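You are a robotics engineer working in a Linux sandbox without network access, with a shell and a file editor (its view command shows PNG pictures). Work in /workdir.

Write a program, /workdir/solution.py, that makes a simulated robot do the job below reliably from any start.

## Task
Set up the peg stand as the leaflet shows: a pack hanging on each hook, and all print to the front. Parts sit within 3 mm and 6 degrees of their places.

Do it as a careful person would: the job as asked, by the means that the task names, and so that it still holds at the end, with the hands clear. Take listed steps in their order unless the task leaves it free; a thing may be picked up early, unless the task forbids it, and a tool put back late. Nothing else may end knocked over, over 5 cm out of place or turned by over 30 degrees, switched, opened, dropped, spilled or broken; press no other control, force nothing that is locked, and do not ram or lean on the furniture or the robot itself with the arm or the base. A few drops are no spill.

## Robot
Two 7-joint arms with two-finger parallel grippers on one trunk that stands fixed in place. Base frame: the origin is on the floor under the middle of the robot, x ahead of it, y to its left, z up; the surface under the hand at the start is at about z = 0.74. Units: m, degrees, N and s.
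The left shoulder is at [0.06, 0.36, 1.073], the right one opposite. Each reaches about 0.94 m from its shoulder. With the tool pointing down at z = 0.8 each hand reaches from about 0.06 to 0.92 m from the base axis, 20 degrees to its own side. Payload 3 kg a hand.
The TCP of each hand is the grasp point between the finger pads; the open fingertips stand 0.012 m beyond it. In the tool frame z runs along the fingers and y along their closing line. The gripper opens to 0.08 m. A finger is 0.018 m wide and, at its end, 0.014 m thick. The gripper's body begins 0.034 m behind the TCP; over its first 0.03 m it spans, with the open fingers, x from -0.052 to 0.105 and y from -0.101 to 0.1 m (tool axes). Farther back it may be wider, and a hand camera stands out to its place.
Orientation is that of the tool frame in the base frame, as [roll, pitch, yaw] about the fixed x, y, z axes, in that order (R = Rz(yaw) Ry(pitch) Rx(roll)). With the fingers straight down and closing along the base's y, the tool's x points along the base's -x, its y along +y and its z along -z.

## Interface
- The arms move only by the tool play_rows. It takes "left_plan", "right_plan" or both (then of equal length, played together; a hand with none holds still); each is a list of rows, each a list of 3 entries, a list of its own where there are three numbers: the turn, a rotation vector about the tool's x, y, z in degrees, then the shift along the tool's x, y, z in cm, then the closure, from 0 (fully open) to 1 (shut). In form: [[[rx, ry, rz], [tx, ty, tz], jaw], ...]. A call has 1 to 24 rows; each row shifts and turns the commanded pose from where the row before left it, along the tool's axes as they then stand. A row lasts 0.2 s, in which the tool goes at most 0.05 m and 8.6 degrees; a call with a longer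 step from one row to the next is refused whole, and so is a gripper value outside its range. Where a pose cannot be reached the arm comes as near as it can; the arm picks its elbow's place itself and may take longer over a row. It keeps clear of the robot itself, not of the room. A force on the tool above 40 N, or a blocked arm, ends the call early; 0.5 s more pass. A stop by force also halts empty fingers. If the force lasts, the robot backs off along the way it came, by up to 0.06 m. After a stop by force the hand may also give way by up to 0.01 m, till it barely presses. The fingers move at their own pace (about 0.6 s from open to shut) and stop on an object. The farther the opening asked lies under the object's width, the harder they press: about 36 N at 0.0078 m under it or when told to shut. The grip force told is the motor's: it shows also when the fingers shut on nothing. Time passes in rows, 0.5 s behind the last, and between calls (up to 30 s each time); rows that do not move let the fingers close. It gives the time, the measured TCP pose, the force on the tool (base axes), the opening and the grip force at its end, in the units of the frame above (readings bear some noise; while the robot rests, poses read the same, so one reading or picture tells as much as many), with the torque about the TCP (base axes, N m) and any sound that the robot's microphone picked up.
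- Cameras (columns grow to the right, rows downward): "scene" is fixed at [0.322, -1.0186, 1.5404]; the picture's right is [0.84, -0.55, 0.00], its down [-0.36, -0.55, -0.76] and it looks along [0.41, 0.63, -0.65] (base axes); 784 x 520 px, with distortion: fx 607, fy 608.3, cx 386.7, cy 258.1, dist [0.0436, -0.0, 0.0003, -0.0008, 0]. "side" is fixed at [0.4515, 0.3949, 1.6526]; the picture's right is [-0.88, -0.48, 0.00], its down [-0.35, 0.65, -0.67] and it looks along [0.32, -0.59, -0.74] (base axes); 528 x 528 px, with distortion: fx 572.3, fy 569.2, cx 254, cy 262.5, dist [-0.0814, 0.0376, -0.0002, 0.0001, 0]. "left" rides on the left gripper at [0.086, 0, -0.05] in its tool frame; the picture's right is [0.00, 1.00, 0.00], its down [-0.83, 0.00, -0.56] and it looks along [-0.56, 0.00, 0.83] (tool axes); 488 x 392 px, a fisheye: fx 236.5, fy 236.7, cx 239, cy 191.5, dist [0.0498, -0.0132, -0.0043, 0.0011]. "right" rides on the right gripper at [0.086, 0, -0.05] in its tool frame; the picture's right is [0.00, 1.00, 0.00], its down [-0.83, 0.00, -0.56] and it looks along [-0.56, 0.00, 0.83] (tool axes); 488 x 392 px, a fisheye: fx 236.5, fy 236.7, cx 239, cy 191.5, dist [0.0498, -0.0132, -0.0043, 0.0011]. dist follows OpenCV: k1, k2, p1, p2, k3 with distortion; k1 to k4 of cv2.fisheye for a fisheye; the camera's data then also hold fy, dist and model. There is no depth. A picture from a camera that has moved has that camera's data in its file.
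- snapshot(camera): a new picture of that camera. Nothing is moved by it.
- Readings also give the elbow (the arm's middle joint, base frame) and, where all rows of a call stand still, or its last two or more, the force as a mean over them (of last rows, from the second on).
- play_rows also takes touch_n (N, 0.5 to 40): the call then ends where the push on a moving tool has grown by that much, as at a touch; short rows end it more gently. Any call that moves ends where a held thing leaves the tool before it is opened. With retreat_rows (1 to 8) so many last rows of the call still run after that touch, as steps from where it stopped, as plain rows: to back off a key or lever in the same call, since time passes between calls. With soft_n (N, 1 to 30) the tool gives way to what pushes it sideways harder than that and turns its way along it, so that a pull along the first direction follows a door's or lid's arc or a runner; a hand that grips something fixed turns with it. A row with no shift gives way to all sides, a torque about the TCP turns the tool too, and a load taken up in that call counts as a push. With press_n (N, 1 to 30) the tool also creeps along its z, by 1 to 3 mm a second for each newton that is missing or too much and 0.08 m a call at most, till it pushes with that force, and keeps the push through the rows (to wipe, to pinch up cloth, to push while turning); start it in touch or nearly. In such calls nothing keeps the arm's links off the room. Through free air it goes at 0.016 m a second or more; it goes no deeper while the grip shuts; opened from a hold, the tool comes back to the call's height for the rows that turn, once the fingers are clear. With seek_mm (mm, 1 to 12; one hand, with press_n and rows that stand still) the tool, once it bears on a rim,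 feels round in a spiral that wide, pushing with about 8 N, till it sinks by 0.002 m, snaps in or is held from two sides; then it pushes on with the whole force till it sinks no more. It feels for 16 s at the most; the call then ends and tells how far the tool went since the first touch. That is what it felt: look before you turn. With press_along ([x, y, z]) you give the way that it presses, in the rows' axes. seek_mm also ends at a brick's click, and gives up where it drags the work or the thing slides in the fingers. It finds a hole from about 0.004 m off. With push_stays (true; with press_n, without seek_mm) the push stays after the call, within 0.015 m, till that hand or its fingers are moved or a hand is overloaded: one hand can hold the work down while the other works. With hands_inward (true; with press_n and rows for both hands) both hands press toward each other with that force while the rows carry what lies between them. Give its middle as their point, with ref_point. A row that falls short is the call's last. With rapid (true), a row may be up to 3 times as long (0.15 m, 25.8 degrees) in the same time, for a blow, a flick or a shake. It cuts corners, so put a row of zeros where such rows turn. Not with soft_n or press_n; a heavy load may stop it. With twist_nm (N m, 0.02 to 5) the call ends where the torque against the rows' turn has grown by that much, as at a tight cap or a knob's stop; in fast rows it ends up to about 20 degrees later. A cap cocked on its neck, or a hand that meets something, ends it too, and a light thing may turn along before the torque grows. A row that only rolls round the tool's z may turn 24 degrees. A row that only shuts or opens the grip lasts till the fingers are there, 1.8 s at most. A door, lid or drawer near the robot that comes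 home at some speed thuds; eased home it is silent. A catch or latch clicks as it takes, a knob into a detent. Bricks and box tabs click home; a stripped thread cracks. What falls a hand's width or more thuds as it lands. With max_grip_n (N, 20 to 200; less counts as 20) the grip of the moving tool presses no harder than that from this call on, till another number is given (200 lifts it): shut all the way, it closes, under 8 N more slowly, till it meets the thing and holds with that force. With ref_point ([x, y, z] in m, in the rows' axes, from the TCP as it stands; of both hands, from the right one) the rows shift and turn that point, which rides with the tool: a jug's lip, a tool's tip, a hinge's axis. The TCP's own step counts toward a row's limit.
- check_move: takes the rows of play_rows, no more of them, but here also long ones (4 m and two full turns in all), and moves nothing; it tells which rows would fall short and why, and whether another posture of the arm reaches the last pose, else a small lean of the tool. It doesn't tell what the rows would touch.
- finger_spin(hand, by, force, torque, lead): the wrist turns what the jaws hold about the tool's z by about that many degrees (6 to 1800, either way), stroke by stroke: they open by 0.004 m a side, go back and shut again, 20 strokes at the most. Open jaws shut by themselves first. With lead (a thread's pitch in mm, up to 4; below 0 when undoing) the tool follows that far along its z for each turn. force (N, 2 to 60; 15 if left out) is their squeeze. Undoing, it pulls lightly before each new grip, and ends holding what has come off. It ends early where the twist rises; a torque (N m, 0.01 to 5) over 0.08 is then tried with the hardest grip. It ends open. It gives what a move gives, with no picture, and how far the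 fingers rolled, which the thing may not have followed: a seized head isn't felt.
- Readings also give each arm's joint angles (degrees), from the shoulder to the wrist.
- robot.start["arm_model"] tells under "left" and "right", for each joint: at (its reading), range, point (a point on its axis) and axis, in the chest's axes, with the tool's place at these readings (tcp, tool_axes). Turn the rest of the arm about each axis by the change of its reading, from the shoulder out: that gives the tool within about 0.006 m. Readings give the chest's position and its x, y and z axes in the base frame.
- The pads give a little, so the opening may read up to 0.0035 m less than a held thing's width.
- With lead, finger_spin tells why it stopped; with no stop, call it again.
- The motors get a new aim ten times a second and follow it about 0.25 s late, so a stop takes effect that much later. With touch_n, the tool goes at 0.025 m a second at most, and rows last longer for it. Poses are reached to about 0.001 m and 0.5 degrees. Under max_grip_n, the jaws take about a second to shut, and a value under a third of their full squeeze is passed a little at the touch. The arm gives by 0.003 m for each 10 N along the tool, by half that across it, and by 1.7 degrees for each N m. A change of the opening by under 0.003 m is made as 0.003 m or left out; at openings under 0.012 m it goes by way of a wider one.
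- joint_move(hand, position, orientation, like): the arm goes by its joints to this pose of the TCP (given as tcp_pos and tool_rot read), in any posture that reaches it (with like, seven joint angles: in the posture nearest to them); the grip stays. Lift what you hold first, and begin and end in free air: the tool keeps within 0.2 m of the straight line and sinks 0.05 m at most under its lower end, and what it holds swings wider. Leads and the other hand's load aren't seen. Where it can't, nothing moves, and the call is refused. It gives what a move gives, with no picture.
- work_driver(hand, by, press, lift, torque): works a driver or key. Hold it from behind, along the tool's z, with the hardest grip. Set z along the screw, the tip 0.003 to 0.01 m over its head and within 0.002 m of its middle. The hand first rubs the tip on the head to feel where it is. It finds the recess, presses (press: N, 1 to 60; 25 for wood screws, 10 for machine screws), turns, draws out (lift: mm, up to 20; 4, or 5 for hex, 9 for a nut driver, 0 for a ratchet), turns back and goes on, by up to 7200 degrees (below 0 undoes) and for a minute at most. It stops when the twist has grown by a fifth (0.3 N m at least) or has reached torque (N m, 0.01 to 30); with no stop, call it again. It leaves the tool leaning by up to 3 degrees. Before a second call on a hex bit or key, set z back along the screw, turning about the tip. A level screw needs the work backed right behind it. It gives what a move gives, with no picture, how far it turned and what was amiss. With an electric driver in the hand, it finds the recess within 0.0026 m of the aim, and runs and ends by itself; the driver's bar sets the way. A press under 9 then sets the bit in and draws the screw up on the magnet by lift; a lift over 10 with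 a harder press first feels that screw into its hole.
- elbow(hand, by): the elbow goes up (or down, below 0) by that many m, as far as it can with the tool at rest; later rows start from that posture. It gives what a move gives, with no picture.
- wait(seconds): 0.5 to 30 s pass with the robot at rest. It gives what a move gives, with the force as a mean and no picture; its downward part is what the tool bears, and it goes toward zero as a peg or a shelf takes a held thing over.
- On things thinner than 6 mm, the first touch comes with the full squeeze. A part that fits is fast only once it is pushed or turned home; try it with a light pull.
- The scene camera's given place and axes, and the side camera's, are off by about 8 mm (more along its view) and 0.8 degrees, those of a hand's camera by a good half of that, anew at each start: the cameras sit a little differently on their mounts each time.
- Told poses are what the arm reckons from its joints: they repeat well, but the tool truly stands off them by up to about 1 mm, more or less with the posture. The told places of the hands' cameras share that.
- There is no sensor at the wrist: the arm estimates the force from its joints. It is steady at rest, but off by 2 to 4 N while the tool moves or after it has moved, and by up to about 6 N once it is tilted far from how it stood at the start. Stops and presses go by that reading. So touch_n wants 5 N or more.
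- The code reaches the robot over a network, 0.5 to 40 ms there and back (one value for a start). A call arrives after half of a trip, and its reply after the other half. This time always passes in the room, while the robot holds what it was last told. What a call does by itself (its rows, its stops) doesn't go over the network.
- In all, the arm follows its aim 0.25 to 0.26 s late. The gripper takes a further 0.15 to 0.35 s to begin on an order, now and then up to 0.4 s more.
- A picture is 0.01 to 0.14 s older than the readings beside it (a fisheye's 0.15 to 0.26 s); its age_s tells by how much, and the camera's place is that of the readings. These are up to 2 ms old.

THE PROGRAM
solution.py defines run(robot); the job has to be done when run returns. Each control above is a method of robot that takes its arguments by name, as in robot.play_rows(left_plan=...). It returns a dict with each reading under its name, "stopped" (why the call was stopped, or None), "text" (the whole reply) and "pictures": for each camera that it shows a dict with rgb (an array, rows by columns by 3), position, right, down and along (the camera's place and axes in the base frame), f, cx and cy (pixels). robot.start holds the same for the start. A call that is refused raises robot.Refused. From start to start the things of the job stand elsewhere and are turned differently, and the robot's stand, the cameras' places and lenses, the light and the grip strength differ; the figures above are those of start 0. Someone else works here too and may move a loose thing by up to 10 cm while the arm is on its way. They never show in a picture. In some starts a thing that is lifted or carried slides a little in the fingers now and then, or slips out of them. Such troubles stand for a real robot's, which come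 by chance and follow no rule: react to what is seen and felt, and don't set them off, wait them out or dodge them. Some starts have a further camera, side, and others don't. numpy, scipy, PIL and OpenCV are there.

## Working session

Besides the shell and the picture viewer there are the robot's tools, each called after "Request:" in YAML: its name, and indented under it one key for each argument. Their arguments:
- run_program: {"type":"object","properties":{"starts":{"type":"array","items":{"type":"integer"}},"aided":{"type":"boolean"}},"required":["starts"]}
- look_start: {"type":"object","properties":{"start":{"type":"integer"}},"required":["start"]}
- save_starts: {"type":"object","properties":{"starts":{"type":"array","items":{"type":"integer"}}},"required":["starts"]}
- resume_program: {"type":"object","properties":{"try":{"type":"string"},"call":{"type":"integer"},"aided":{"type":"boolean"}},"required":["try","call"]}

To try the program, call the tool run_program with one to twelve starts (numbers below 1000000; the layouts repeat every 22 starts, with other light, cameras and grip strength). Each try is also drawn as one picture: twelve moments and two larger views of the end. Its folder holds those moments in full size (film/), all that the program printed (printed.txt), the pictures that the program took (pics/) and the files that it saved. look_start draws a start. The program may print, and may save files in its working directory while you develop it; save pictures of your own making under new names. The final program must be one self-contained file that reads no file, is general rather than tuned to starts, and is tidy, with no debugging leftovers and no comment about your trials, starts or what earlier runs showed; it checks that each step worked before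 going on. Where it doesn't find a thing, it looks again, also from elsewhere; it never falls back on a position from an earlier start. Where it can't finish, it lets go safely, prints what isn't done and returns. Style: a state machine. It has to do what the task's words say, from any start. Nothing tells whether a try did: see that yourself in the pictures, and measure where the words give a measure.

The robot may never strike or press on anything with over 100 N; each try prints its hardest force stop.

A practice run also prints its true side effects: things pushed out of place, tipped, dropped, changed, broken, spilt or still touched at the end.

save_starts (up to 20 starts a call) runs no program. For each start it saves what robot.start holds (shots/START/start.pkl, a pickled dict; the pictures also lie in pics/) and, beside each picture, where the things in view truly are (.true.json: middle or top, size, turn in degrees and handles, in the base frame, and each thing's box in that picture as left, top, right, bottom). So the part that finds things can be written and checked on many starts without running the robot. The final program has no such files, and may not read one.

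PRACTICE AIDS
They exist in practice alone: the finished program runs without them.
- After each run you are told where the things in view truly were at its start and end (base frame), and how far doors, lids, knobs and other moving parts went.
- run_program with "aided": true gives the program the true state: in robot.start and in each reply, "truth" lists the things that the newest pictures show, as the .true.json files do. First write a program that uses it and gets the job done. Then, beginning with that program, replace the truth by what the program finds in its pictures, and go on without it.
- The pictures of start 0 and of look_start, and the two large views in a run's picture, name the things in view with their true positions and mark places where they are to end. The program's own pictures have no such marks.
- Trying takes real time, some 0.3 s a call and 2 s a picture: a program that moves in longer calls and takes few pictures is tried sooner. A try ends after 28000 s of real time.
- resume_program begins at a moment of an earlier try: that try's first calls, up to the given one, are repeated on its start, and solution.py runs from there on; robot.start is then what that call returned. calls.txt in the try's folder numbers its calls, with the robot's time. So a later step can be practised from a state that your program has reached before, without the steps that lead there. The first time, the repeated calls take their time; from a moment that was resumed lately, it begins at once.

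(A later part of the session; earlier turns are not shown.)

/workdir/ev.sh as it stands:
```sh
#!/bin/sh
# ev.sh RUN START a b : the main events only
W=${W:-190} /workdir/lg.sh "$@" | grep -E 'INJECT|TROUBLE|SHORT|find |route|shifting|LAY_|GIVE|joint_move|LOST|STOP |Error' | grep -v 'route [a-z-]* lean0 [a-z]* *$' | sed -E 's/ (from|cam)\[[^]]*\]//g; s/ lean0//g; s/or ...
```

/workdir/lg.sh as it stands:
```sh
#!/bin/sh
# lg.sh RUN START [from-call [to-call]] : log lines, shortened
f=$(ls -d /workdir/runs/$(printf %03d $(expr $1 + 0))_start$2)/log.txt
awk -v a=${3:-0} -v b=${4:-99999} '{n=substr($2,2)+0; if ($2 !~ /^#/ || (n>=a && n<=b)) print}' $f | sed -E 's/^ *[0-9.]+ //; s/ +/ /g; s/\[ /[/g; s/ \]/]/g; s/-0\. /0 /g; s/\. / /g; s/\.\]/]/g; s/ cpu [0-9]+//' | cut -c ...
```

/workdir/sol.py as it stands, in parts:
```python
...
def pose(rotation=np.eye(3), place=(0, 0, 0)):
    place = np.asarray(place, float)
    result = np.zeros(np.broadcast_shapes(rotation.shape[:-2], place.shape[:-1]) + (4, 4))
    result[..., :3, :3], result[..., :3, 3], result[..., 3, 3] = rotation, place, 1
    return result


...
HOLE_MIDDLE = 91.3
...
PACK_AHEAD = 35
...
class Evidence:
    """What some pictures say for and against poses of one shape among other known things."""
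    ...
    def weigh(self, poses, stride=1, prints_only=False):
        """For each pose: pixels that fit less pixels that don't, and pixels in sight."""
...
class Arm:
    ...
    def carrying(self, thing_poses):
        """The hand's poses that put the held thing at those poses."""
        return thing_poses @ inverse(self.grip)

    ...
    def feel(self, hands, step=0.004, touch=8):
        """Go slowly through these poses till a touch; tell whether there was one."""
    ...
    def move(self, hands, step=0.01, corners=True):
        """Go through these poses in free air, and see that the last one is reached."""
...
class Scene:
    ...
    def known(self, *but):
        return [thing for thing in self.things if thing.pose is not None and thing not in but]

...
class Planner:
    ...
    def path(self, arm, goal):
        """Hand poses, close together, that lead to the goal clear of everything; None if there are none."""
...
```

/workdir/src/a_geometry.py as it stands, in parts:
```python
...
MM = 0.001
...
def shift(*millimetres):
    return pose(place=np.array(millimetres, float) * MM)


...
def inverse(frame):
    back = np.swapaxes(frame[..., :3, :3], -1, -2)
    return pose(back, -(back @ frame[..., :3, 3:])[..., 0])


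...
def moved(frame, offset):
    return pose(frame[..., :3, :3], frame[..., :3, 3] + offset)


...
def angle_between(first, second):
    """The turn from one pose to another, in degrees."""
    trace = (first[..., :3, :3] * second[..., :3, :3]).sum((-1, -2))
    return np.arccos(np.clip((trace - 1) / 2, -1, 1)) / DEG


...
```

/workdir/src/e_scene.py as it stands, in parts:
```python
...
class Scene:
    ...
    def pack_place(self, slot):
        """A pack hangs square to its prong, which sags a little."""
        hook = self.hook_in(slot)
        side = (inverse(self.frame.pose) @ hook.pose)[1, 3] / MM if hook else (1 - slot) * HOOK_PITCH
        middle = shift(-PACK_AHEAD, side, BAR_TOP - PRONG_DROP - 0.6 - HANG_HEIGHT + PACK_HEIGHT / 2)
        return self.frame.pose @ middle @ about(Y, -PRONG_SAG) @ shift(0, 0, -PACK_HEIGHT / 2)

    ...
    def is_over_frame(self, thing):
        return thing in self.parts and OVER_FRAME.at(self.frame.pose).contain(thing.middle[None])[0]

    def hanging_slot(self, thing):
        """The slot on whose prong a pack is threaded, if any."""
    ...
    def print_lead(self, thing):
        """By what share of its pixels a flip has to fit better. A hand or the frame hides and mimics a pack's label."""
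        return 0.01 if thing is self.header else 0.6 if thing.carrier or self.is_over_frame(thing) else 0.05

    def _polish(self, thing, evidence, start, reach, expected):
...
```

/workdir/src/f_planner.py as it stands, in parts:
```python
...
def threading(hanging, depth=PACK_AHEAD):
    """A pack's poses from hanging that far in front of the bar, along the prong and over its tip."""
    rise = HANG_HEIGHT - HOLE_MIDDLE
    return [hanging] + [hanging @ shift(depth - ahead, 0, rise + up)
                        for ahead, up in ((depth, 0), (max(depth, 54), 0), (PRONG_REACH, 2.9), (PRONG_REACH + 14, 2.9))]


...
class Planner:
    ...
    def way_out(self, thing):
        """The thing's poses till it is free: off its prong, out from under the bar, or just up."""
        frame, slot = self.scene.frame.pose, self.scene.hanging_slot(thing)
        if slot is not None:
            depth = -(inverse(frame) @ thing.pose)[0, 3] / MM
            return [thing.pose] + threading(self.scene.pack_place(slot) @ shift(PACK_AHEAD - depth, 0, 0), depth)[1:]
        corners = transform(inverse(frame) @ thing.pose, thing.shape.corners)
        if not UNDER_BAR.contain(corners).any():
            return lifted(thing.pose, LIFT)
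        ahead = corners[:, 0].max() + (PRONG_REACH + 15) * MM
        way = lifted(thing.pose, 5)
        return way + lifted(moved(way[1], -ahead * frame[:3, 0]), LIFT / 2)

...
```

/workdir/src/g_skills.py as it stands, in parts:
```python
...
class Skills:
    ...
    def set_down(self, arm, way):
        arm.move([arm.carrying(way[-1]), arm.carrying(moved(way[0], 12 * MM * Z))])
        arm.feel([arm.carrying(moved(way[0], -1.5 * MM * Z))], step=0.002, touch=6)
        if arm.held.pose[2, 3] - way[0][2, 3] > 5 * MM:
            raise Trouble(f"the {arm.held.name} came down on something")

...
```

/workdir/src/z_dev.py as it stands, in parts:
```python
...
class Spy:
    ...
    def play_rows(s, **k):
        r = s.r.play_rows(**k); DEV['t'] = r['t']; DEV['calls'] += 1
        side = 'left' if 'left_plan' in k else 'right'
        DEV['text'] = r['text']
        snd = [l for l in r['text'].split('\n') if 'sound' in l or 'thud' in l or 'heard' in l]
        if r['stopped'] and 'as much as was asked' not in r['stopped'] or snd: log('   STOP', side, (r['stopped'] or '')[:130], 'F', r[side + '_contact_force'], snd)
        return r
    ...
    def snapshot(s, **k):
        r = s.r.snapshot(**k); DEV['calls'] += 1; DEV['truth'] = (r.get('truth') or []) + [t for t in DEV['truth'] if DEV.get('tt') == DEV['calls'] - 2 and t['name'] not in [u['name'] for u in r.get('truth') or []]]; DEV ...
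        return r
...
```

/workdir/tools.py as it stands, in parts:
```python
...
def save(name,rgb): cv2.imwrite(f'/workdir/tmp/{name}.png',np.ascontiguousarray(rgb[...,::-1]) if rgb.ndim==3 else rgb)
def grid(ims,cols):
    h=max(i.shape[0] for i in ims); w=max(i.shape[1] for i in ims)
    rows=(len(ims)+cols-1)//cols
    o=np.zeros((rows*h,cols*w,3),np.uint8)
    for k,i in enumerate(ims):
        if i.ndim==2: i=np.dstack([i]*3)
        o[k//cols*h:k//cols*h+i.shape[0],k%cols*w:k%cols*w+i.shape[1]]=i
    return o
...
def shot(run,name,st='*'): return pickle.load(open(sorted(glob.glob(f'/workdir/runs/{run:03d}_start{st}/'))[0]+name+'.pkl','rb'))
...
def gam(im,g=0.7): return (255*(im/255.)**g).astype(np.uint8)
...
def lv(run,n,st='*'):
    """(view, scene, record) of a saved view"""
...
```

```bash
cd /workdir && W=210 ./lg.sh 045 159 313 372 | grep -vE "^#[0-9]+ (CHOOSE|PLAN)" | cut -c1-210; cat > tmp/v1.py <<'E'
import sys; sys.path.insert(0,'/workdir')
from tools import *
ims=[shot(45,'v%03d'%k,159)['rgb'] for k in (89,90,91,92,93,94)]
save('a',grid([gam(i) for i in ims],3))
E
python tmp/v1.py
```

```text
#313 find yellow pack [81, 82, 83] [1.85, 1.84, 1.84] (0.7179 -0.5177 0.7402)[-0.1 0.2 -155.2] ERR [-0.2 0.2 0.2] yaw -0.2 tilt 0.2/0
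#313 route origin lean0 right y[-5 0 82] from[-26 0 97] cam[10 0 3] | prong lean0 right 
#313 PICK ('yellow pack', 2)
#317 follow yellow pack [84] True [1.89] moved [-0.2 0.6 0.7 -0.2 0.2 -0.2] ERR [-0.3 1 0.9] yaw -0.5 tilt 0.0/0
#321 follow yellow pack [85, 84] True [1.95] moved [0 0 0.4 0.1 -0.2 0] ERR [-0.5 0.9 1.2] yaw -0.4 tilt 0.1/0
#325 follow yellow pack [86, 85, 84] True [1.99] moved [0 0 0.2 0 -0.1 0] ERR [-0.6 0.9 1.4] yaw -0.4 tilt 0.3/0
#327 jaws right 0.0412 {'max_grip_n': 20} -> 0.0451 F [0.8 -1 1]
#328 route prong lean0 right 
#328 PUT ('yellow pack', 2)
#335 follow yellow pack [87, 88] True [2.01] moved [0.5 -0.3 -0.5 0 -0.3 -0.3] ERR [0.5 0.1 0.9] yaw -0.1 tilt 1.2/1
#335 track yellow pack [87, 88] True moved [0.4 -0.2 -0.2 0 -0.3 -0.3] ERR [0.5 0.1 1.2] yaw -0.1 tilt 1.2/1
#339 follow yellow pack [89, 90] True [2.0] moved [0 0 -0.3 0 0 -0] ERR [0.5 0.1 0.9] yaw -0.1 tilt 1.2/1
#339 measure yellow pack [89, 90] met 0.82 moved [0.1 -0.1 -0.5 -0.1 0 0] ERR [0.6 0 0.5] yaw -0.2 tilt 1.2/1
#339 measure frame [89, 90] met 0.75 moved [-0.1 0 0.4 0 0 -0] ERR [0.4 0.1 1.3] yaw -0.1 tilt 0.1/0
#339 track yellow pack [89, 90] True moved [0.1 -0.2 -0.6 0 0 -0.1] ERR [0.6 0 0.5] yaw -0.2 tilt 1.2/1
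#345 follow yellow pack [91, 92] True [1.7] moved [0.6 0.3 0.8 0.1 -0.5 0.3] ERR [1.2 0.5 1.6] yaw 0.1 tilt 1.7/1
#345 measure yellow pack [91, 92] met 0.79 moved [-1 0 -0.3 0.1 0.8 0] ERR [0.9 0.2 1.3] yaw -0.0 tilt 0.9/1
#345 measure frame [91, 92] met 0.64 moved [-0.1 0.1 0 0 0 0] ERR [0.6 0.5 1.1] yaw 0.1 tilt 0.1/0
#345 track yellow pack [91, 92] True moved [-0.4 0.1 0.4 3.2 0.5 -179.8] ERR [0.9 0.2 1.3] yaw 180.0 tilt 0.9/1
#345 TROUBLE the yellow pack is the wrong way round in the hand
#345 RECOVER ('yellow pack', 2)
#349 feel right True left [43.8 0.1 4.4 -1.5 0.8 74.9] F [-3.4 -2.1 1.5]
#354 follow yellow pack [93, 94] True [1.22] moved [0.5 0.9 -0.1 0.4 -0.1 -0.1] ERR [-0.5 0.4 0.8] yaw 180.0 tilt 0.7/1
#354 track yellow pack [93, 94] True moved [0.3 0.9 -0.1 -1.9 0.3 179.8] ERR [-0.8 0.5 0.8] yaw -0.2 tilt 0.7/1
#354 TROUBLE the yellow pack is the wrong way round in the hand
#354 RECOVER ('yellow pack', 2)
#357 feel right True left [47.3 -0.5 1.2 0.4 -0.6 -32.2] F [-0.2 -0.1 1.3]
#362 follow yellow pack [95, 96] True [1.89] moved [0.7 0.2 -0.3 -0.1 -0.4 0.3] ERR [-0.1 0 1.2] yaw 0.1 tilt 2.2/2
#362 track yellow pack [95, 96] True moved [0.6 0 -0.1 0 -0.4 -0] ERR [-0.3 -0.2 1.3] yaw -0.2 tilt 2.3/2
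#362 route prong lean0 right 
#362 PUT ('yellow pack', 2)
#371 follow yellow pack [97, 98] True [1.98] moved [-0.1 -0.2 0.1 -0.3 0.3 0.2] ERR [0.2 0 1.1] yaw 0.3 tilt 0.8/1
#371 track yellow pack [97, 98] True moved [-0.2 -0.2 0 -0.1 0.3 -0.1] ERR [0.2 -0.2 0.9] yaw 0.0 tilt 0.7/1
#371 follow red pack [97, 98] False [-0.95, -0.94] moved [0 0 0 0 0 0] ERR [-154.9 129.5 1.2] yaw 69.2 tilt 1.2/1
#371 follow blue pack [97, 98] False [-0.96, -0.67] moved [0 0 0 0 0 0] ERR [-82.1 87.9 0.9] yaw 69.2 tilt 1.0/1
#371 follow hook [97, 98] False [-0.05, 0.0] moved [0 0 0 0 0 0] ERR [-0.4 39 1.4] yaw 68.8 tilt 0.5/1
#371 follow hook [97, 98] False [0.1, 0.2] moved [0 0 0 0 0 0] ERR [-79.5 93.6 2.7] yaw 68.9 tilt 0.7/1
#371 follow hook [97, 98] False [0.21, 0.05] moved [0 0 0 0 0 0] ERR [-80 177.9 3.2] yaw 69.3 tilt 0.7/1
#371 LOST red pack (0.7672 -0.1646 0.7872)[-0.2 -1.2 0.2]
#371 LOST blue pack (0.7668 -0.2491 0.7869)[-0.1 -1 0.2]
#371 LOST hook (0.8006 -0.3351 0.9066)[0.3 -0.3 -0.2]
#371 LOST hook (0.8005 -0.2494 0.9066)[-0.7 0.1 -0.1]
#371 LOST hook (0.8000 -0.1649 0.9072)[-0.7 0.2 0.3]
#371 TROUBLE something has been moved
#371 RECOVER ('yellow pack', 2)
#371 LAY_ASIDE ('yellow pack', 2)
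```

View /workdir/tmp/a.png

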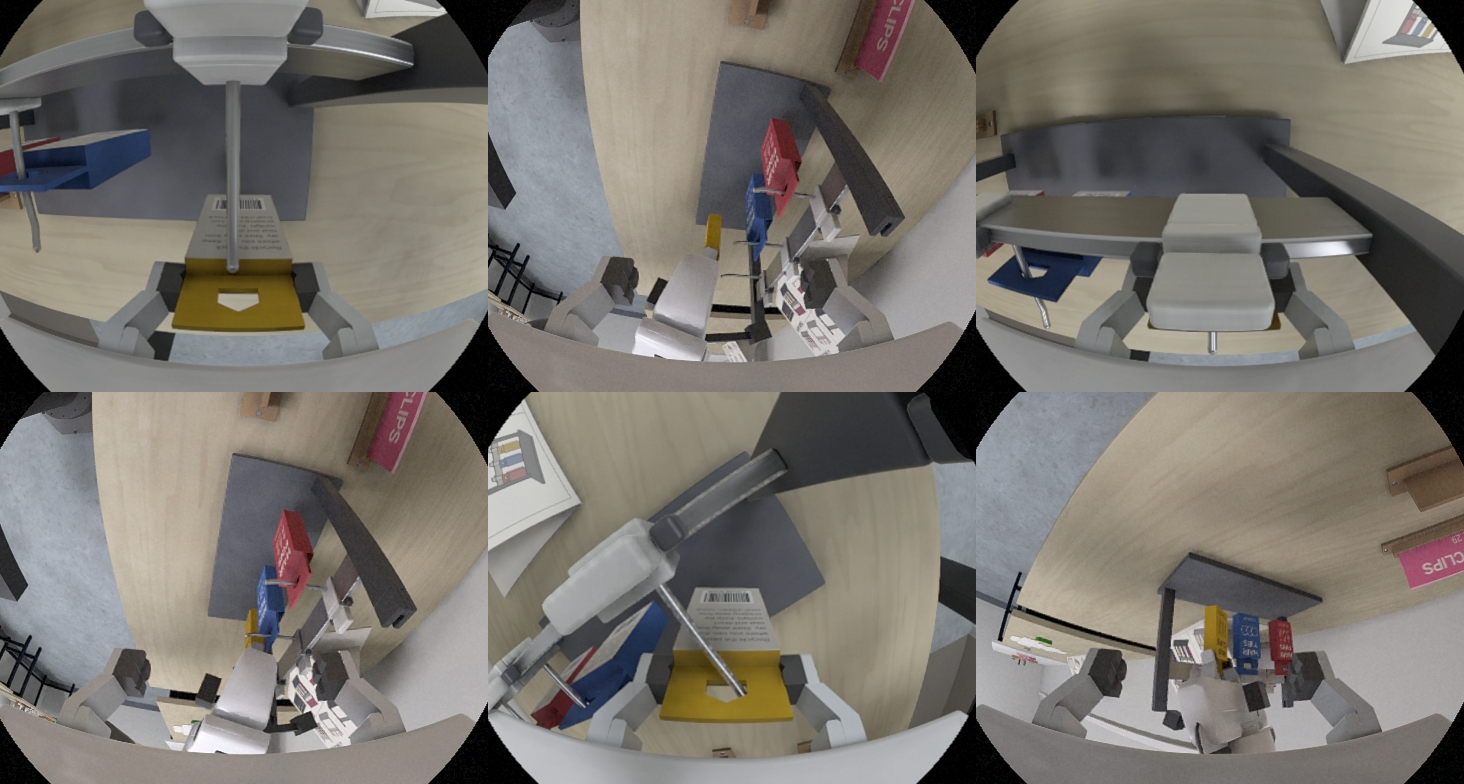

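```bash
cd /workdir && grep -n "class Evidence" src/c_vision.py && sed -n '/class Evidence/,/def best/p' src/c_vision.py | head -120; sed -n '/def facing/,/^$/p' src/c_vision.py
```

```text
168:class Evidence:
class Evidence:
    """What some pictures say for and against poses of one shape among other known things."""

    def __init__(self, shape, views, others, table=None, doubt=0.2):
        """A pixel that has the right colour, but may have it from something else, counts only by doubt."""
        self.shape, self.views, self.sights = shape, views, []
        solids = Boxes.join(other.solid for other in others)
        shiny = Boxes.join(other.shape.shiny.at(other.pose) for other in others)
        for view in views:
            depth, doubtful = view.free_depth(solids)
            doubtful |= widened(view.depth(shiny))
            if table is not None:
                doubtful |= ~table.fills(view) & (depth > 5)
            maps = []
            for colour in shape.palette:
                kin = {colour, "paper"} | (WHITES if colour in WHITES else set())
                alike = Boxes.join(other.solid for other in others if kin & set(other.shape.palette))
                taken = widened(view.depth(alike))
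                value = 2 * view.share(colour) - 1
                unsure = taken | (doubtful if colour in WHITES | {"dark", "paper"} else False)
                maps.append(np.where(unsure & (value > 0), doubt * value, value))
            self.sights.append((view, np.array(maps), depth))

    def weigh(self, poses, stride=1, prints_only=False):
        """For each pose: pixels that fit less pixels that don't, and pixels in sight."""
        shape = self.shape
        chosen = abs(shape.normals[:, 0]) > 0.9 if prints_only else slice(None, None, stride)
        points, normals = shape.points[chosen].astype(np.float32), shape.normals[chosen]
        score, seen = np.zeros((2, len(poses)))
        for view, maps, depth in self.sights:
            relative = inverse(view.frame) @ poses
            local = transform(relative.astype(np.float32), points)
            distance = np.sqrt(np.einsum("nmi,nmi->nm", local, local))
            cosine = (inverse(relative)[:, :3, 3] @ normals.T - (points * normals).sum(1)) / distance
            row, column = view.camera.index(view.camera.project(local))
            area = stride * shape.areas[chosen] * view.camera.focal.prod() * cosine / distance ** 2
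            area *= (distance > NEAREST) & (distance < depth[row, column] + 3 * MM) & (cosine > 0.25 * prints_only)
            score += (area * maps[shape.colours[chosen], row, column]).sum(1)
            seen += area.sum(1)
        return score, seen

    def peaks(self, grid, count):
        """The places in a grid of points (..., 3) that have the shape's colours in most pictures."""
        total, sighted = np.zeros(grid.shape[:-1]), np.zeros(grid.shape[:-1])
        for view, maps, depth in self.sights:
            row, column = view.camera.index(view.project(grid))
            visible = length(grid - view.frame[:3, 3]) < depth[row, column]
            total += visible * maps.max(0)[row, column]
            sighted += visible
        cell = length(grid[0, 1, 0] - grid[0, 0, 0])
        blur = self.shape.radius / cell / 6
        field = ndimage.gaussian_filter(np.maximum(total / (sighted + 1), 0), (0, blur, blur))
        tops = (field == ndimage.maximum_filter(field, (len(grid) * 2, 1 + int(6 * blur), 1 + int(6 * blur))))
        tops &= field > max(0.25 * field.max(), 0.01)
        return grid[tops][np.argsort(-field[tops])[:count]]

    def climb(self, poses, spread, rounds=10, tries=24, stride=1):
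        """Improve each pose by random steps that start at this spread and shrink."""
        random = np.random.default_rng(0)
        for k in range(rounds):
            size = len(poses), tries, 6
            steps = (random.normal(size=size) * (random.random(size) < 0.6)) @ spread.T * 0.75 ** k
            steps[:, 0] = 0
            pivots = transform(poses, self.shape.middle[None])
            variants = nudged(poses[:, None], steps, pivots)
            scores = self.weigh(variants.reshape(-1, 4, 4), stride)[0].reshape(len(poses), tries)
            poses = variants[np.arange(len(poses)), scores.argmax(1)]
        return poses[np.argsort(-scores.max(1))]

    def best(self, poses, count):
    def facing(self, frame, expected, lead):
        """Of this pose and its flips the one most like the expected, unless the print speaks by a lead for another."""
        flipped = frame @ self.shape.flips
        score, seen = self.weigh(flipped, prints_only=True)
        return flipped[(score - (lead * seen.max() + 40) * angle_between(flipped, expected) / 180).argmax()]
```

```bash
cd /workdir && cat > tmp/v2.py <<'E'
import sys; sys.path.insert(0,'/workdir')
from tools import *
import sol as S
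for a,b in ((87,88),(89,90),(91,92),(93,94)):
    v1,sc,d=lv(45,a,159); v2,_,_=lv(45,b,159); p=sc.packs[2]
    for vs in ([v1],[v2]):
        ev=S.Evidence(p.shape,vs,sc.known(p),sc.table); print(a,b,*[x.round() for x in ev.weigh(p.pose@p.shape.flips,prints_only=True)],end=' | ')
    print()
E
python tmp/v2.py; W=230 ./lg.sh 045 165 | grep -B14 -A3 -E "STOP .*force|STOP .*40" | cut -c1-230 | tail -32
```

```text
87 88 [8685.  456.] [10386. 10246.] | 87 88 [0. 0.] [0. 0.] | 
89 90 [8625.  401.] [10367. 10309.] | 89 90 [0. 0.] [0. 0.] | 
91 92 [0. 0.] [0. 0.] | 91 92 [0. 0.] [0. 0.] | 
93 94 [-445. 9817.] [10742. 10742.] | 93 94 [-553.  132.] [557. 558.] | 
#201 CHOOSE ('red pack', 0)
#201 PLAN ('red pack', 0)
#201 route origin lean0 right x[0 -16 15] from[0 -91 -42] cam[0 -4 9] | table (0.6544 -0.4827 0.7626)[-90 0 150] right x[0 -6 73] from[0 -91 42] cam[0 4 9] | table (0.6300 -0.5250 0.7400)[0 0 180] right y[-5 0 82] from[-26 0 97] c
#201 PICK ('red pack', 0)
#205 follow red pack [56] True [2.0] moved [-1 0.1 -0.5 0.6 0.2 0.1] ERR [-0.5 0.4 -1.5] yaw 173.7 tilt 90.0/90
#209 follow red pack [57, 56] True [1.93] moved [-0.2 -0.1 -0.1 -0.2 0 -0.1] ERR [-0.8 0.2 -1.5] yaw 173.6 tilt 90.0/90
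#213 follow red pack [58, 57, 56] True [1.93] moved [-0.2 -0.1 0.3 -0.1 0 -0] ERR [-1 0.1 -1.2] yaw 173.6 tilt 90.0/90
#215 jaws right 0.0154 {'max_grip_n': 20} -> 0.0196 F [-2.5 1.5 0.7]
#216 PLAN ('red pack', 0)
#216 route table (0.6294 -0.4577 0.7626)[-90 0 150] right x[0 -16 65] from[0 -91 42] cam[0 4 9] | table (0.6050 -0.5000 0.7400)[0 0 180] right y[-5 0 82] from[-26 0 97] cam[10 0 3] | prong lean0 right 
#216 PUT ('red pack', 0)
#219 SHORT left (0.3999 -0.4288 0.9471)[180 28 160] [-113.7 224.3 166.3 7.5 4.4 6.7] q [27 9 49 107 -31 65 74] other (0.6226 -0.4702 0.8224)[179.9 -25.3 -119.8] ['left hand out of reach, approached as far as the arm can: row 1 (ro
#221 follow red pack [59] True [2.11] moved [-0.5 0.2 1.3 -0.3 0 -0.1] ERR [0.1 1.9 -0.1] yaw 34.2 tilt 89.4/90
#221 track red pack [59] True moved [-0.5 0.1 0.6 -0.6 0.1 -0.1] ERR [0.1 1.8 -0.5] yaw 34.2 tilt 89.1/90
#222 STOP right stopped in row 7 (right hand): the force on the tool passed its limit at 40 N (the readings are from after the stop); the commande F [-1.4, -0.6, 0.9] []
#223 LOST red pack (0.6290 -0.4581 0.7794)[-90 -0.2 150.1]
#223 TROUBLE the red pack slipped out of the fingers
#223 RECOVER ('red pack', 0)
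```

```bash
cd /workdir && W=330 ./lg.sh 045 165 219 236 | cut -c1-330; sed -n 217,224p runs/045_start165/calls.txt; cat > tmp/v1.py <<'E'
import sys; sys.path.insert(0,'/workdir')
from tools import *
ims=[shot(45,'v%03d'%k,165)['rgb'] for k in (58,59,60,61)]
save('a',grid([gam(i) for i in ims],2))
for k in (58,59,60,61): print(k,[(t['name'][-5:],t['centre'],t['yaw'],t.get('tilt')) for t in shot(45,'v%03d'%k,165)['truth'] if 'pack' in t['name']])
E
python tmp/v1.py
```

```text
#219 SHORT left (0.3999 -0.4288 0.9471)[180 28 160] [-113.7 224.3 166.3 7.5 4.4 6.7] q [27 9 49 107 -31 65 74] other (0.6226 -0.4702 0.8224)[179.9 -25.3 -119.8] ['left hand out of reach, approached as far as the arm can: row 1 (row 1: the arm would meet the other arm; short by 0.029 m and 2.0 degrees)']
#221 follow red pack [59] True [2.11] moved [-0.5 0.2 1.3 -0.3 0 -0.1] ERR [0.1 1.9 -0.1] yaw 34.2 tilt 89.4/90
#221 track red pack [59] True moved [-0.5 0.1 0.6 -0.6 0.1 -0.1] ERR [0.1 1.8 -0.5] yaw 34.2 tilt 89.1/90
#222 STOP right stopped in row 7 (right hand): the force on the tool passed its limit at 40 N (the readings are from after the stop); the commande F [-1.4, -0.6, 0.9] []
#223 LOST red pack (0.6290 -0.4581 0.7794)[-90 -0.2 150.1]
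#223 TROUBLE the red pack slipped out of the fingers
#223 RECOVER ('red pack', 0)
#223 CHOOSE ('red pack', 0)
#223 SEARCH ('red pack', 0)
#234 find red pack [60, 61, 62] [1.54, 1.08] (0.6301 -0.4555 0.7633)[-90 0.1 150.7] ERR [0.2 0.3 0.4] yaw -0.3 tilt 90.0/90
#234 CHOOSE ('red pack', 0)
#234 PLAN ('red pack', 0)
#234 route origin lean0 right x[0 -16 65] from[0 -91 42] cam[0 4 9] | table (0.6050 -0.5000 0.7400)[0 0 180] right y[-5 0 82] from[-26 0 97] cam[10 0 3] | prong lean0 right 
#234 PICK ('red pack', 0)
217 341.2 s play_rows
218 346.4 s play_rows
219 347.2 s play_rows
220 347.9 s play_rows
221 347.9 s snapshot
222 350.4 s play_rows
223 351.5 s play_rows
224 355.9 s play_rows
58 [(' pins', [0.729, -0.385, 0.777], -1.0, 90), (' ties', [0.716, -0.715, 0.793], -17.0, 0), ('clips', [0.81, -0.527, 0.793], -163.0, 0)]
59 [(' pins', [0.603, -0.505, 0.808], 26.0, 90), (' ties', [0.716, -0.715, 0.793], -17.0, 0), ('clips', [0.81, -0.527, 0.793], -163.0, 0)]
60 [(' pins', [0.604, -0.502, 0.763], 61.0, 90), (' ties', [0.716, -0.715, 0.793], -17.0, 0), ('clips', [0.81, -0.527, 0.793], -163.0, 0)]
61 [(' pins', [0.604, -0.502, 0.763], 61.0, 90), (' ties', [0.716, -0.715, 0.793], -17.0, 0), ('clips', [0.81, -0.527, 0.793], -163.0, 0)]
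```

View /workdir/tmp/a.png

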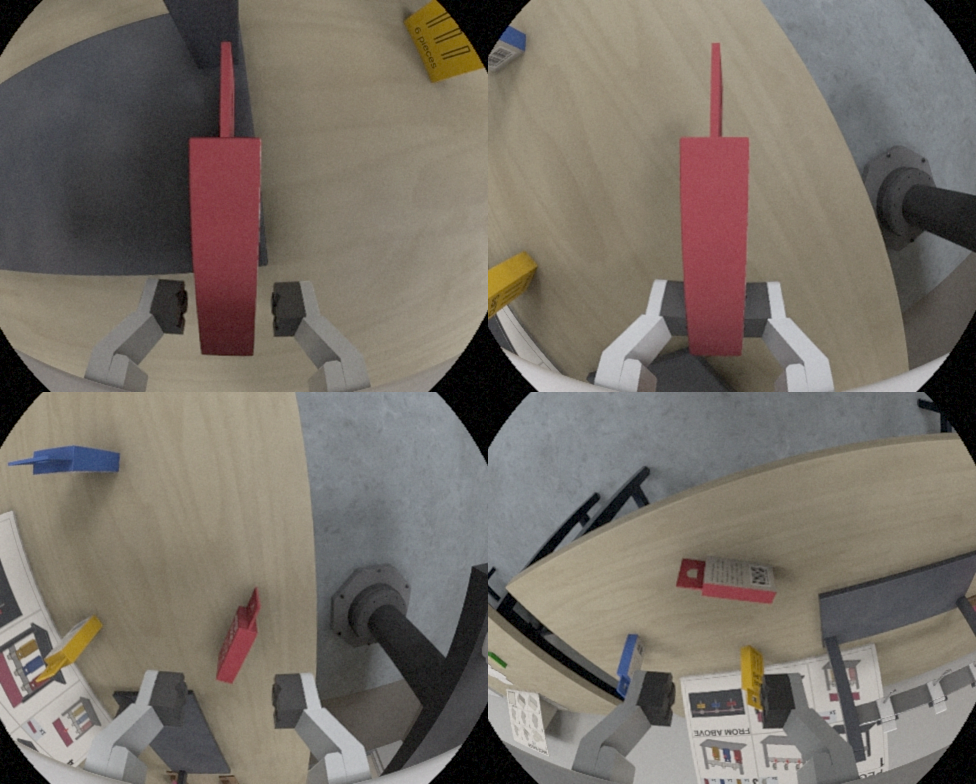

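```bash
cd /workdir && cat > solution.py <<'E'
def run(robot):
    r = robot.snapshot(camera="scene")
    r = robot.wait(seconds=0.5)
    print(r["text"][:1500])
    try: robot.snapshot(camera="side")
    except Exception as e: print(e)
    import numpy as np
    from scipy.spatial.transform import Rotation
    R = Rotation.from_euler("xyz", r["right_tool_rot"], degrees=True).as_matrix()
    for k in range(6):
        r = robot.play_rows(right_plan=[[[0, 0, 0], (np.array([0, 0, -0.6]) @ R).tolist(), 1 - 0.0154 / 0.08]] * 1)
        print(k, r["stopped"], *[(n, r[n]) for n in ("right_tcp_pos", "right_contact_force", "left_contact_force", "right_elbow", "left_tcp_pos")])
    robot.snapshot(camera="scene")
E
```

```text
(no output)
```

Request:
resume_program:
  try: "045_start165"
  call: 221
  aided: true

```text
start 165: the program ran to its end; ended at 354 s after 10 calls; force stops 0; side effects: ps pack red is still touched; picture: runs/046_start165/film.png
truly, at the start (base frame, m): display hook middle [0.68, 0.115, 0.785], turned -90.0 degrees; pack of hair pins middle [0.736, -0.46, 0.793], turned 40.0 degrees; display hook middle [0.68, 0.05, 0.785], turned -90.0 degrees; pack of hair ties middle [0.716, -0.715, 0.793], turned -17.0 degrees; display hook middle [0.68, -0.015, 0.785], turned -90.0 degrees; pack of hair clips middle [0.81, -0.527, 0.793], turned -163.0 degrees; header board middle [0.845, 0.08, 0.781], turned -90.0 degrees; peg stand frame middle [0.76, -0.25, 0.848], turned -90.0 degrees
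truly, at the end (base frame, m): display hook middle [0.77, -0.165, 0.9], turned -90.0 degrees; pack of hair pins middle [0.604, -0.504, 0.763], turned -29.0 degrees; display hook middle [0.77, -0.25, 0.9], turned -90.0 degrees; pack of hair ties middle [0.716, -0.715, 0.793], turned -17.0 degrees; display hook middle [0.77, -0.335, 0.9], turned -90.0 degrees; pack of hair clips middle [0.81, -0.527, 0.793], turned -163.0 degrees; header board middle [0.845, 0.08, 0.781], turned -90.0 degrees; peg stand frame middle [0.76, -0.25, 0.848], turned -90.0 degrees; leaflet middle [0.973, -0.501, 0.873], turned -91.0 degrees
t: 348.9
left_tcp_pos: [0.2862, -0.2047, 1.1135]
left_tool_rot: [173.6, 21.5, 164.0]
left_contact_force: [-0.5, -0.6, -1.1]
left_mean force: [-0.52, -0.53, -1.05]
left_torque: [0.06, -0.1, 0.02]
left_gripper_width: 0.08
left_finger_force: 0.1
left_joint angles: [27.3, 8.6, 49.1, 107.2, -31.4, 65.2, 74.0]
left_elbow: [0.1211, 0.2589, 1.377]
right_tcp_pos: [0.6226, -0.4702, 0.8223]
right_tool_rot: [179.9, -25.4, -119.7]
right_contact_force: [-0.3, 0.7, 0.9]
right_mean force: [-0.27, 0.57, 0.83]
right_torque: [-0.13, 0.04, 0.04]
right_gripper_width: 0.0196
right_finger_force: 16.2
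right_joint angles: [7.6, 32.3, -14.0, 113.1, -20.8, 48.4, -49.7]
right_elbow: [0.2971, -0.349, 1.297]
chest position: [0.0001, 0.0001, 1.073]
chest axes: [[1.0, 0.0, 0.0], [0.0, 1.0, 0.0], [0.0, 0.0, 1.0]]
0 None ('right_tcp_pos', [0.6224, -0.4705, 0.8168]) ('right_contact_force', [-0.6, 0.3, 0.5]) ('left_contact_force', [-0.6, -0.5, -1.0]) ('right_elbow', [0.3, -0.349, 1.2949]) ('left_tcp_pos', [0.2862, -0.2047, 1.1135])
1 None ('right_tcp_pos', [0.6223, -0.4707, 0.8101]) ('right_contact_force', [-0.7, -0.8, 0.7]) ('left_contact_force', [-0.7, -0.6, -1.0]) ('right_elbow', [0.3029, -0.348, 1.291]) ('left_tcp_pos', [0.2862, -0.2047, 1.1135])
2 None ('right_tcp_pos', [0.6221, -0.4707, 0.804]) ('right_contact_force', [-0.3, -2.5, 0.4]) ('left_contact_force', [-0.7, -0.6, -1.2]) ('right_elbow', [0.3059, -0.3482, 1.288]) ('left_tcp_pos', [0.2864, -0.2048, 1.1134])
3 None ('right_tcp_pos', [0.6227, -0.4704, 0.799]) ('right_contact_force', [-1.4, -1.6, 1.4]) ('left_contact_force', [-0.6, -0.6, -1.2]) ('right_elbow', [0.308, -0.3479, 1.2849]) ('left_tcp_pos', [0.2863, -0.2047, 1.1135])
4 None ('right_tcp_pos', [0.6234, -0.4706, 0.7981]) ('right_contact_force', [-4.6, -2.0, 12.9]) ('left_contact_force', [-0.6, -0.5, -1.1]) ('right_elbow', [0.309, -0.349, 1.284]) ('left_tcp_pos', [0.2859, -0.2046, 1.1136])
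5 None ('right_tcp_pos', [0.6235, -0.4704, 0.7958]) ('right_contact_force', [-8.1, -1.6, 22.4]) ('left_contact_force', [-0.7, -0.4, -1.0]) ('right_elbow', [0.3101, -0.349, 1.2819]) ('left_tcp_pos', [0.2858, -0.2045, 1.1138])
```

```bash
cd /workdir && ls runs/046_start165/pics | tail -12; python - <<'E'
import sys; sys.path.insert(0,'/workdir')
from tools import *
fs=sorted(glob.glob('runs/046_start165/pics/*_scene.png'))[-2:]+sorted(glob.glob('runs/046_start165/pics/*_right.png'))[-1:]+sorted(glob.glob('runs/046_start165/pics/*_side.png'))[-1:]
print(fs)
save('a',grid([cv2.imread(f)[...,::-1] for f in fs],2))
E
```

```text
254_right.json
254_right.png
255_scene.json
255_scene.png
257_side.json
257_side.png
264_scene.json
264_scene.png
['runs/046_start165/pics/255_scene.png', 'runs/046_start165/pics/264_scene.png', 'runs/046_start165/pics/254_right.png', 'runs/046_start165/pics/257_side.png']
```

View /workdir/runs/046_start165/film.png

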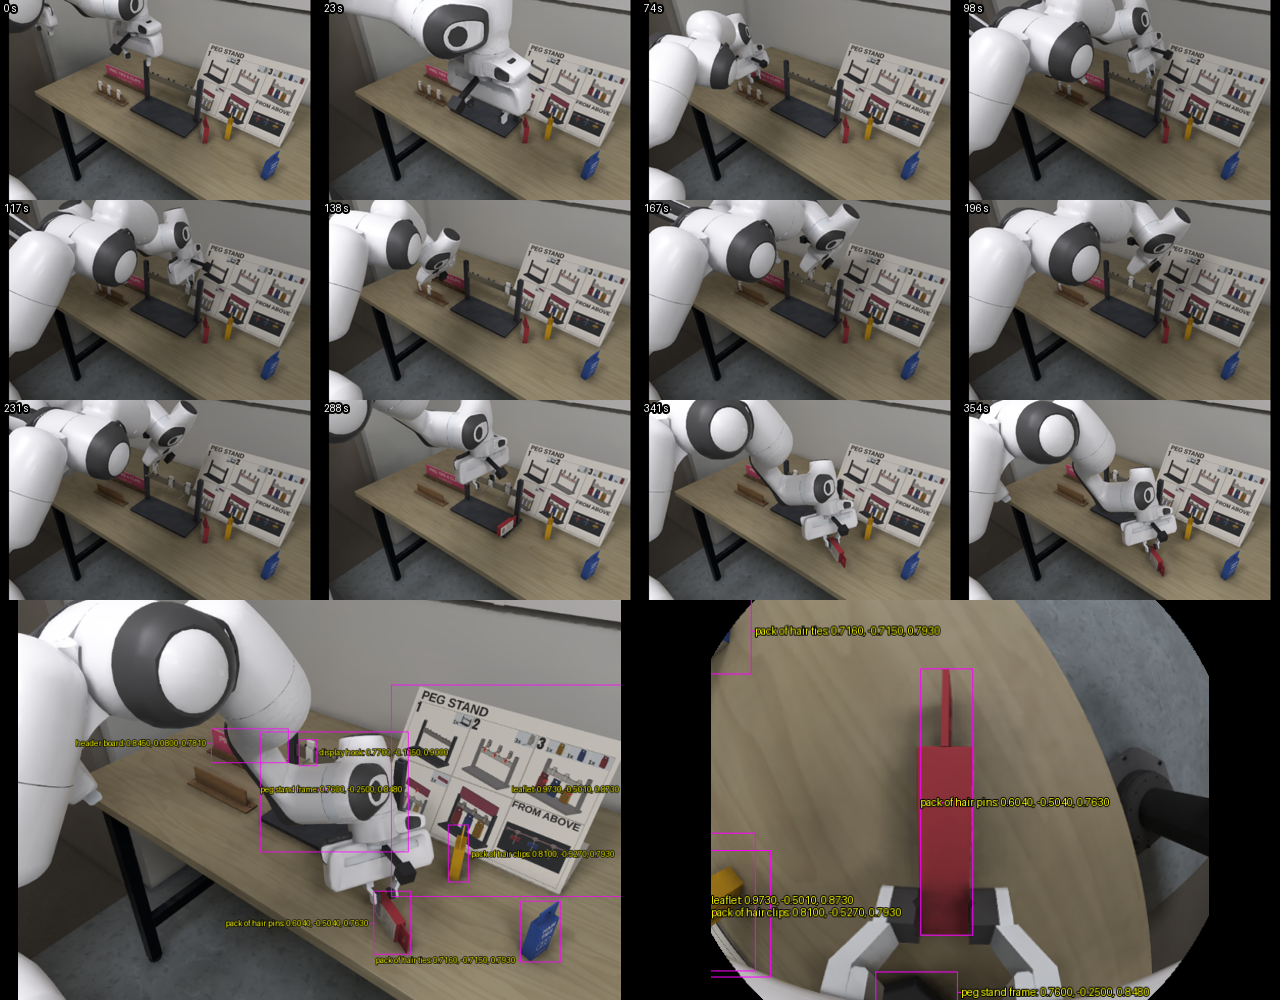

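```bash
cd /workdir && cat > tmp/e.py <<'E'
import sys; sys.path.insert(0,'/workdir'); from ed import *
sub('g_skills.py',"""        arm.move([arm.carrying(way[-1]), arm.carrying(moved(way[0], 12 * MM * Z))])
""","""        arm.move([arm.carrying(way[-1])])
        arm.feel([arm.carrying(moved(way[0], 12 * MM * Z))], touch=10)
""")
sub('f_planner.py',"""            depth = -(inverse(frame) @ thing.pose)[0, 3] / MM
            return [thing.pose] + threading(self.scene.pack_place(slot) @ shift(PACK_AHEAD - depth, 0, 0), depth)[1:]
""","""            hole = shift(0, 0, HOLE_MIDDLE)
            depth = -(inverse(frame) @ thing.pose @ hole)[0, 3] / MM
            holes = np.array(threading(self.scene.pack_place(slot) @ shift(PACK_AHEAD - depth, 0, 0), depth)) @ hole
            return [thing.pose] + list(moved(thing.pose, (holes[1:] - thing.pose @ hole)[:, :3, 3]))
""")
sub('e_scene.py',"""        return 0.01 if thing is self.header else 0.6 if thing.carrier or self.is_over_frame(thing) else 0.05
""","""        if thing.carrier and self.hanging_slot(thing) is not None:
            return 10
        return 0.01 if thing is self.header else 0.6 if thing.carrier or self.is_over_frame(thing) else 0.05
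""")
sub('c_vision.py',"""        return flipped[(score - (lead * seen.max() + 40) * angle_between(flipped, expected) / 180).argmax()]
""","""        return flipped[(score - (lead * (seen.max() + 700) + 35) * angle_between(flipped, expected) / 180).argmax()]
""")
E
python tmp/e.py; ./build.sh; sed -n '/^def moved/,/^$/p' src/a_geometry.py; ./ev.sh 045 154 170 420 | grep -v "shifting \['" | cut -c1-250 | head -30
```

```text
def moved(frame, offset):
    return pose(frame[..., :3, :3], frame[..., :3, 3] + offset)

#170 route o R y[-5 0 82] | prong R 
#189 INJECT red pack way [-199 -14 171]
#191 STOP R F [-0.1, -0.4, 0.3] ['heard: thud']
#193 LOST red pack (0.603 -0.314 0.911)[0.9 1 -19.1]
#193 TROUBLE the red pack slipped out of the fingers
#202 find red pack [53, 54, 55] [1.65, 1.65, 1.44] (0.611 -0.304 0.763)[-90 0 22.9] ERR [-0.4 0.5 0.1] yaw -1.1 tilt 90.0/90
#202 route o L x[0 -16 65] | table (0.630 0.230 0.740)[0 0 0] R y[-5 0 82] | prong R 
#218 route table (0.630 0.230 0.740)[0 0 0] R y[-5 0 82] | prong R 
#221 SHORT R (0.385 0.231 0.884)[180 28 180] [-145.8 -254.4 186.6 -9.7 6.7 -5.1] q [-5 -72 64 145 39 75 32] other (0.630 0.214 0.848)[179.5 -65.5 90.2] ['right hand out of reach, a
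#229 route o R y[-5 0 82] | prong R 
#248 TROUBLE the R arm can't get to where it is needed
#256 TROUBLE the R arm can't get to where it is needed
#258 TROUBLE the R arm can't get to where it is needed
#258 LAY_ASIDE ('red pack', 0)
#260 SHORT R (0.602 0.133 0.865)[-179.9 -14.8 -45] [25.7 75.8 63.5 0 0 45] q [-121 -53 161 64 5 55 -134] other (0.420 0.330 1.100)[180 0 180] ['right hand out of reach, approached 
#261 SHORT R (0.625 0.230 0.865)[-179.9 -14.8 0] [0.2 -9.8 27 37 -21 -3] q [-126 -52 165 90 -27 -13 -93] other (0.420 0.330 1.100)[180 0 180] ['right hand out of reach, approached 
#265 LOST red pack (0.658 0.268 0.757)[40.1 -18.5 -9.5]
#268 joint_move R [-21 -30 0 144 0 66 -21] -> [-20.4, -30.4, -0.7, 144.3, -0.3, 65.5, -20.7] None
#278 find red pack [67, 68, 69] [1.89, 1.89, 1.24] (0.632 0.270 0.750)[-13.6 -89.9 63.4] ERR [0.8 -0.7 0.6] yaw 13.4 tilt 89.9/90
#278 route o L y[8 0 80] | table (0.630 0.230 0.740)[0 0 30] R y[-5 0 82] | prong R 
#283 LOST red pack (0.632 0.270 0.750)[-13.6 -89.9 63.4]
#283 TROUBLE the red pack is not where it was
#292 find red pack [71, 72, 73] [1.89, 1.33, 1.33] (0.705 0.228 0.750)[-105.5 -89.7 153.1] ERR [0.6 0.1 0.5] yaw 105.1 tilt 90.1/90
#292 route o R y[10 0 62] | table (0.605 0.130 0.740)[0 0 150] R y[-5 0 82] | prong R 
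#310 route table (0.605 0.130 0.740)[0 0 150] R y[-5 0 82] | prong R 
#325 route o R y[-5 0 82] | prong R 
#368 route o R y[-5 0 82] | prong R 
#385 INJECT blue pack way [-80 -2 52]
#389 LOST blue pack (0.719 -0.300 0.791)[0 -1.6 -0]
#389 TROUBLE the blue pack slipped out of the fingers
```

```bash
cd /workdir && W=200 ./lg.sh 045 162 | sed -n '/INJECT header/,$p' | grep -E "TROUBLE|route|find|follow header|dragg|shift|jaws|STOP" | sed -E 's/ (from|cam)\[[^]]*\]//g' | cut -c1-175 | head -60
```

```text
#463 TROUBLE the header slipped out of the fingers
#472 find header [114, 115, 116] [1.8, 1.8, 1.8] (0.6209 0.1819 0.7399)[0 -0.3 0.8] ERR [0.7 -0.1 -0.1] yaw -0.2 tilt 0.3/0
#472 route origin lean0 right x[0 0 66] | posts lean0 right 
#478 follow header [117] True [2.05] moved [1.1 -0.6 6.1 0 -1.1 0.1] ERR [1.1 -0.7 6] yaw -0.1 tilt 1.4/0
#482 follow header [118, 117] True [1.84, 1.84] moved [-0.4 -13.8 0 0 0.4 -0.1] ERR [1 -14.5 6] yaw -0.2 tilt 1.0/0
#482 TROUBLE the header has moved
#490 follow header [119, 120] True [1.73, 1.72, 1.89] moved [-1 14.5 -3.2 -0.1 0.6 -0] ERR [0.4 0 2.8] yaw -0.2 tilt 0.3/0
#490 route origin lean0 right x[0 -25 66] | posts lean0 right 
#495 follow header [121] True [1.83, 1.81] moved [1 0.2 6.1 0 -0.9 -0] ERR [1.1 -0.2 6] yaw -0.2 tilt 1.3/0
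#499 follow header [122, 121] True [1.72, 1.72] moved [-1.4 -7.1 0 -0.1 1.4 0] ERR [0.5 -7.2 6] yaw -0.2 tilt 0.1/0
#503 follow header [123, 122, 121] True [1.7, 1.69] moved [0.5 -2.3 0 0.1 -0.3 0] ERR [0.8 -9.5 6] yaw -0.2 tilt 0.3/0
#503 TROUBLE the header has moved
#511 follow header [124, 125] True [1.96] moved [-0.2 9.3 -3.3 -0.1 0 -0] ERR [0.6 -0.1 2.7] yaw -0.2 tilt 0.4/0
#511 route origin lean0 right x[0 -50 66] | posts lean0 right 
#516 follow header [126] True [1.98] moved [0.6 3 6.1 0.1 -0.1 0] ERR [1.2 2.5 6] yaw -0.2 tilt 0.6/0
#520 follow header [127, 126] True [1.95] moved [0.4 0.1 0 -0.1 -0.5 -0] ERR [1.3 2.7 6] yaw -0.2 tilt 1.1/0
#524 follow header [128, 127, 126] True [1.82, 1.83] moved [-1.1 -0.2 0 -0.1 0.8 -0] ERR [0.7 2.5 6] yaw -0.2 tilt 0.3/0
#526 jaws right 0 {'max_grip_n': 200} -> 0.0035 F [0 -0.2 0]
#527 STOP right stopped in row 8 (right hand): the held thing left the tool; the commanded pose is now the measured one F [-0.9, -0.9, -2.0] []
#528 TROUBLE the header slipped out of the fingers
#538 find header [129, 130, 131] [1.75, 1.75, 1.75] (0.6210 0.1814 0.7398)[0 -0.3 0.6] ERR [-0.2 -0.6 -0.2] yaw -0.4 tilt 0.3/0
#538 route origin lean0 right x[0 0 64] | posts lean0 right 
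#545 follow header [132] True [1.95] moved [-1.2 -13.9 6 -0.2 0.9 0.1] ERR [-0.8 -14.4 5.8] yaw -0.3 tilt 0.6/0
#545 TROUBLE the header has moved
#553 follow header [133, 134] True [1.82, 1.81, 1.94] moved [1.6 14.4 -3 0.2 -1 -0.1] ERR [0.2 -0.1 2.8] yaw -0.3 tilt 0.4/0
#553 route origin lean0 right x[0 -25 64] | posts lean0 right 
#559 follow header [135] True [2.11] moved [-1.5 -13.2 5.6 -0.2 0.6 0] ERR [-0.9 -13.4 5.8] yaw -0.3 tilt 0.2/0
#559 TROUBLE the header has moved
#567 follow header [136, 137] True [1.78, 1.79, 1.91] moved [1.2 13.5 -3 0.1 -0.3 -0] ERR [0.1 0 2.8] yaw -0.4 tilt 0.3/0
#567 route origin lean0 right x[0 25 66] | posts lean0 right 
#574 follow header [138] True [1.98] moved [0.4 -6 5.9 0 -0.2 0] ERR [0.5 -6.2 6] yaw -0.3 tilt 0.7/0
#578 follow header [139, 138] True [1.91, 1.91] moved [-0.1 -0.1 0 -0.1 -0.1 -0] ERR [0.4 -6.3 6] yaw -0.4 tilt 0.8/0
#582 follow header [140, 139, 138] True [1.94] moved [0.9 0.1 0 0 -0.7 0.1] ERR [0.9 -6.2 5.9] yaw -0.3 tilt 1.5/0
#584 jaws right 0 {'max_grip_n': 200} -> 0.0035 F [-0.4 -1.2 0.4]
#586 jaws right 0 {'max_grip_n': 200} -> 0.0035 F [-0.5 0.3 -1.7]
#586 route posts lean0 right 
#587 STOP right stopped in row 15 (right hand): the held thing left the tool; the commanded pose is now the measured one F [-0.5, -0.9, -0.7] []
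#588 TROUBLE the header slipped out of the fingers
#597 find header [141, 142, 143] [1.83, 1.83, 1.83] (0.6027 -0.1328 0.7404)[-0.1 0.1 -0.5] ERR [-0.2 -0.7 0.4] yaw -0.5 tilt 0.1/0
#597 route origin lean0 right x[0 0 64] | posts lean0 right 
#602 follow header [144] True [2.06] moved [1.5 0.3 5.6 0.1 -1 0.2] ERR [0.7 -0.5 6] yaw -0.3 tilt 0.9/0
#606 follow header [145, 144] True [1.94] moved [-0.5 0.8 0.1 -0.1 0.4 -0.1] ERR [0.4 0.4 6.1] yaw -0.4 tilt 0.5/0
#610 follow header [146, 145, 144] True [1.83] moved [-0.3 -0.6 0 0 0.3 -0] ERR [0.3 -0.2 6] yaw -0.4 tilt 0.3/0
#612 jaws right 0 {'max_grip_n': 200} -> 0.0035 F [-0.9 0.2 1]
#614 jaws right 0 {'max_grip_n': 200} -> 0.0035 F [-0.9 0 -0.7]
#614 route posts lean0 right 
#621 follow header [147, 148] True [1.8] moved [0.4 -0.3 -4.7 -0.1 -0.5 0.1] ERR [0 0 1.2] yaw -0.2 tilt 0.7/0
#621 follow header [147, 148] True [1.79] moved [-0.1 -0.2 -0.1 0 0.1 0] ERR [0.1 -0.3 1.1] yaw -0.2 tilt 0.6/0
#625 follow header [149, 150] True [1.82] moved [0.5 0 -3.8 0.2 -0.1 0] ERR [0.1 -0.1 1.1] yaw -0.2 tilt 0.7/0
#630 follow header [151, 152] True [1.72, 1.73] moved [0.3 0.3 -2.2 0.4 0.1 -0] ERR [-0.1 -0.2 0.8] yaw -0.2 tilt 0.5/1
#636 follow header [153, 154] True [1.77] moved [0.1 -0.2 -0.9 -0.2 0.1 0] ERR [-0.5 -0.5 0.9] yaw -0.2 tilt 0.4/1
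#643 follow header [155, 156] True [1.81] moved [0 -0.1 -0.4 -0.1 0.2 0] ERR [0 -0.6 1.1] yaw -0.2 tilt 0.4/1
#649 follow header [157, 158] True [1.47] moved [0 1 -1.6 0.7 0 0.1] ERR [0 -0.1 -0] yaw -0.1 tilt 0.5/0
#656 follow header [159, 160] True [1.49] moved [0.5 -0.9 0.3 -0.5 -1.3 -0.1] ERR [-0.6 0.1 1.2] yaw -0.2 tilt 1.1/0
```

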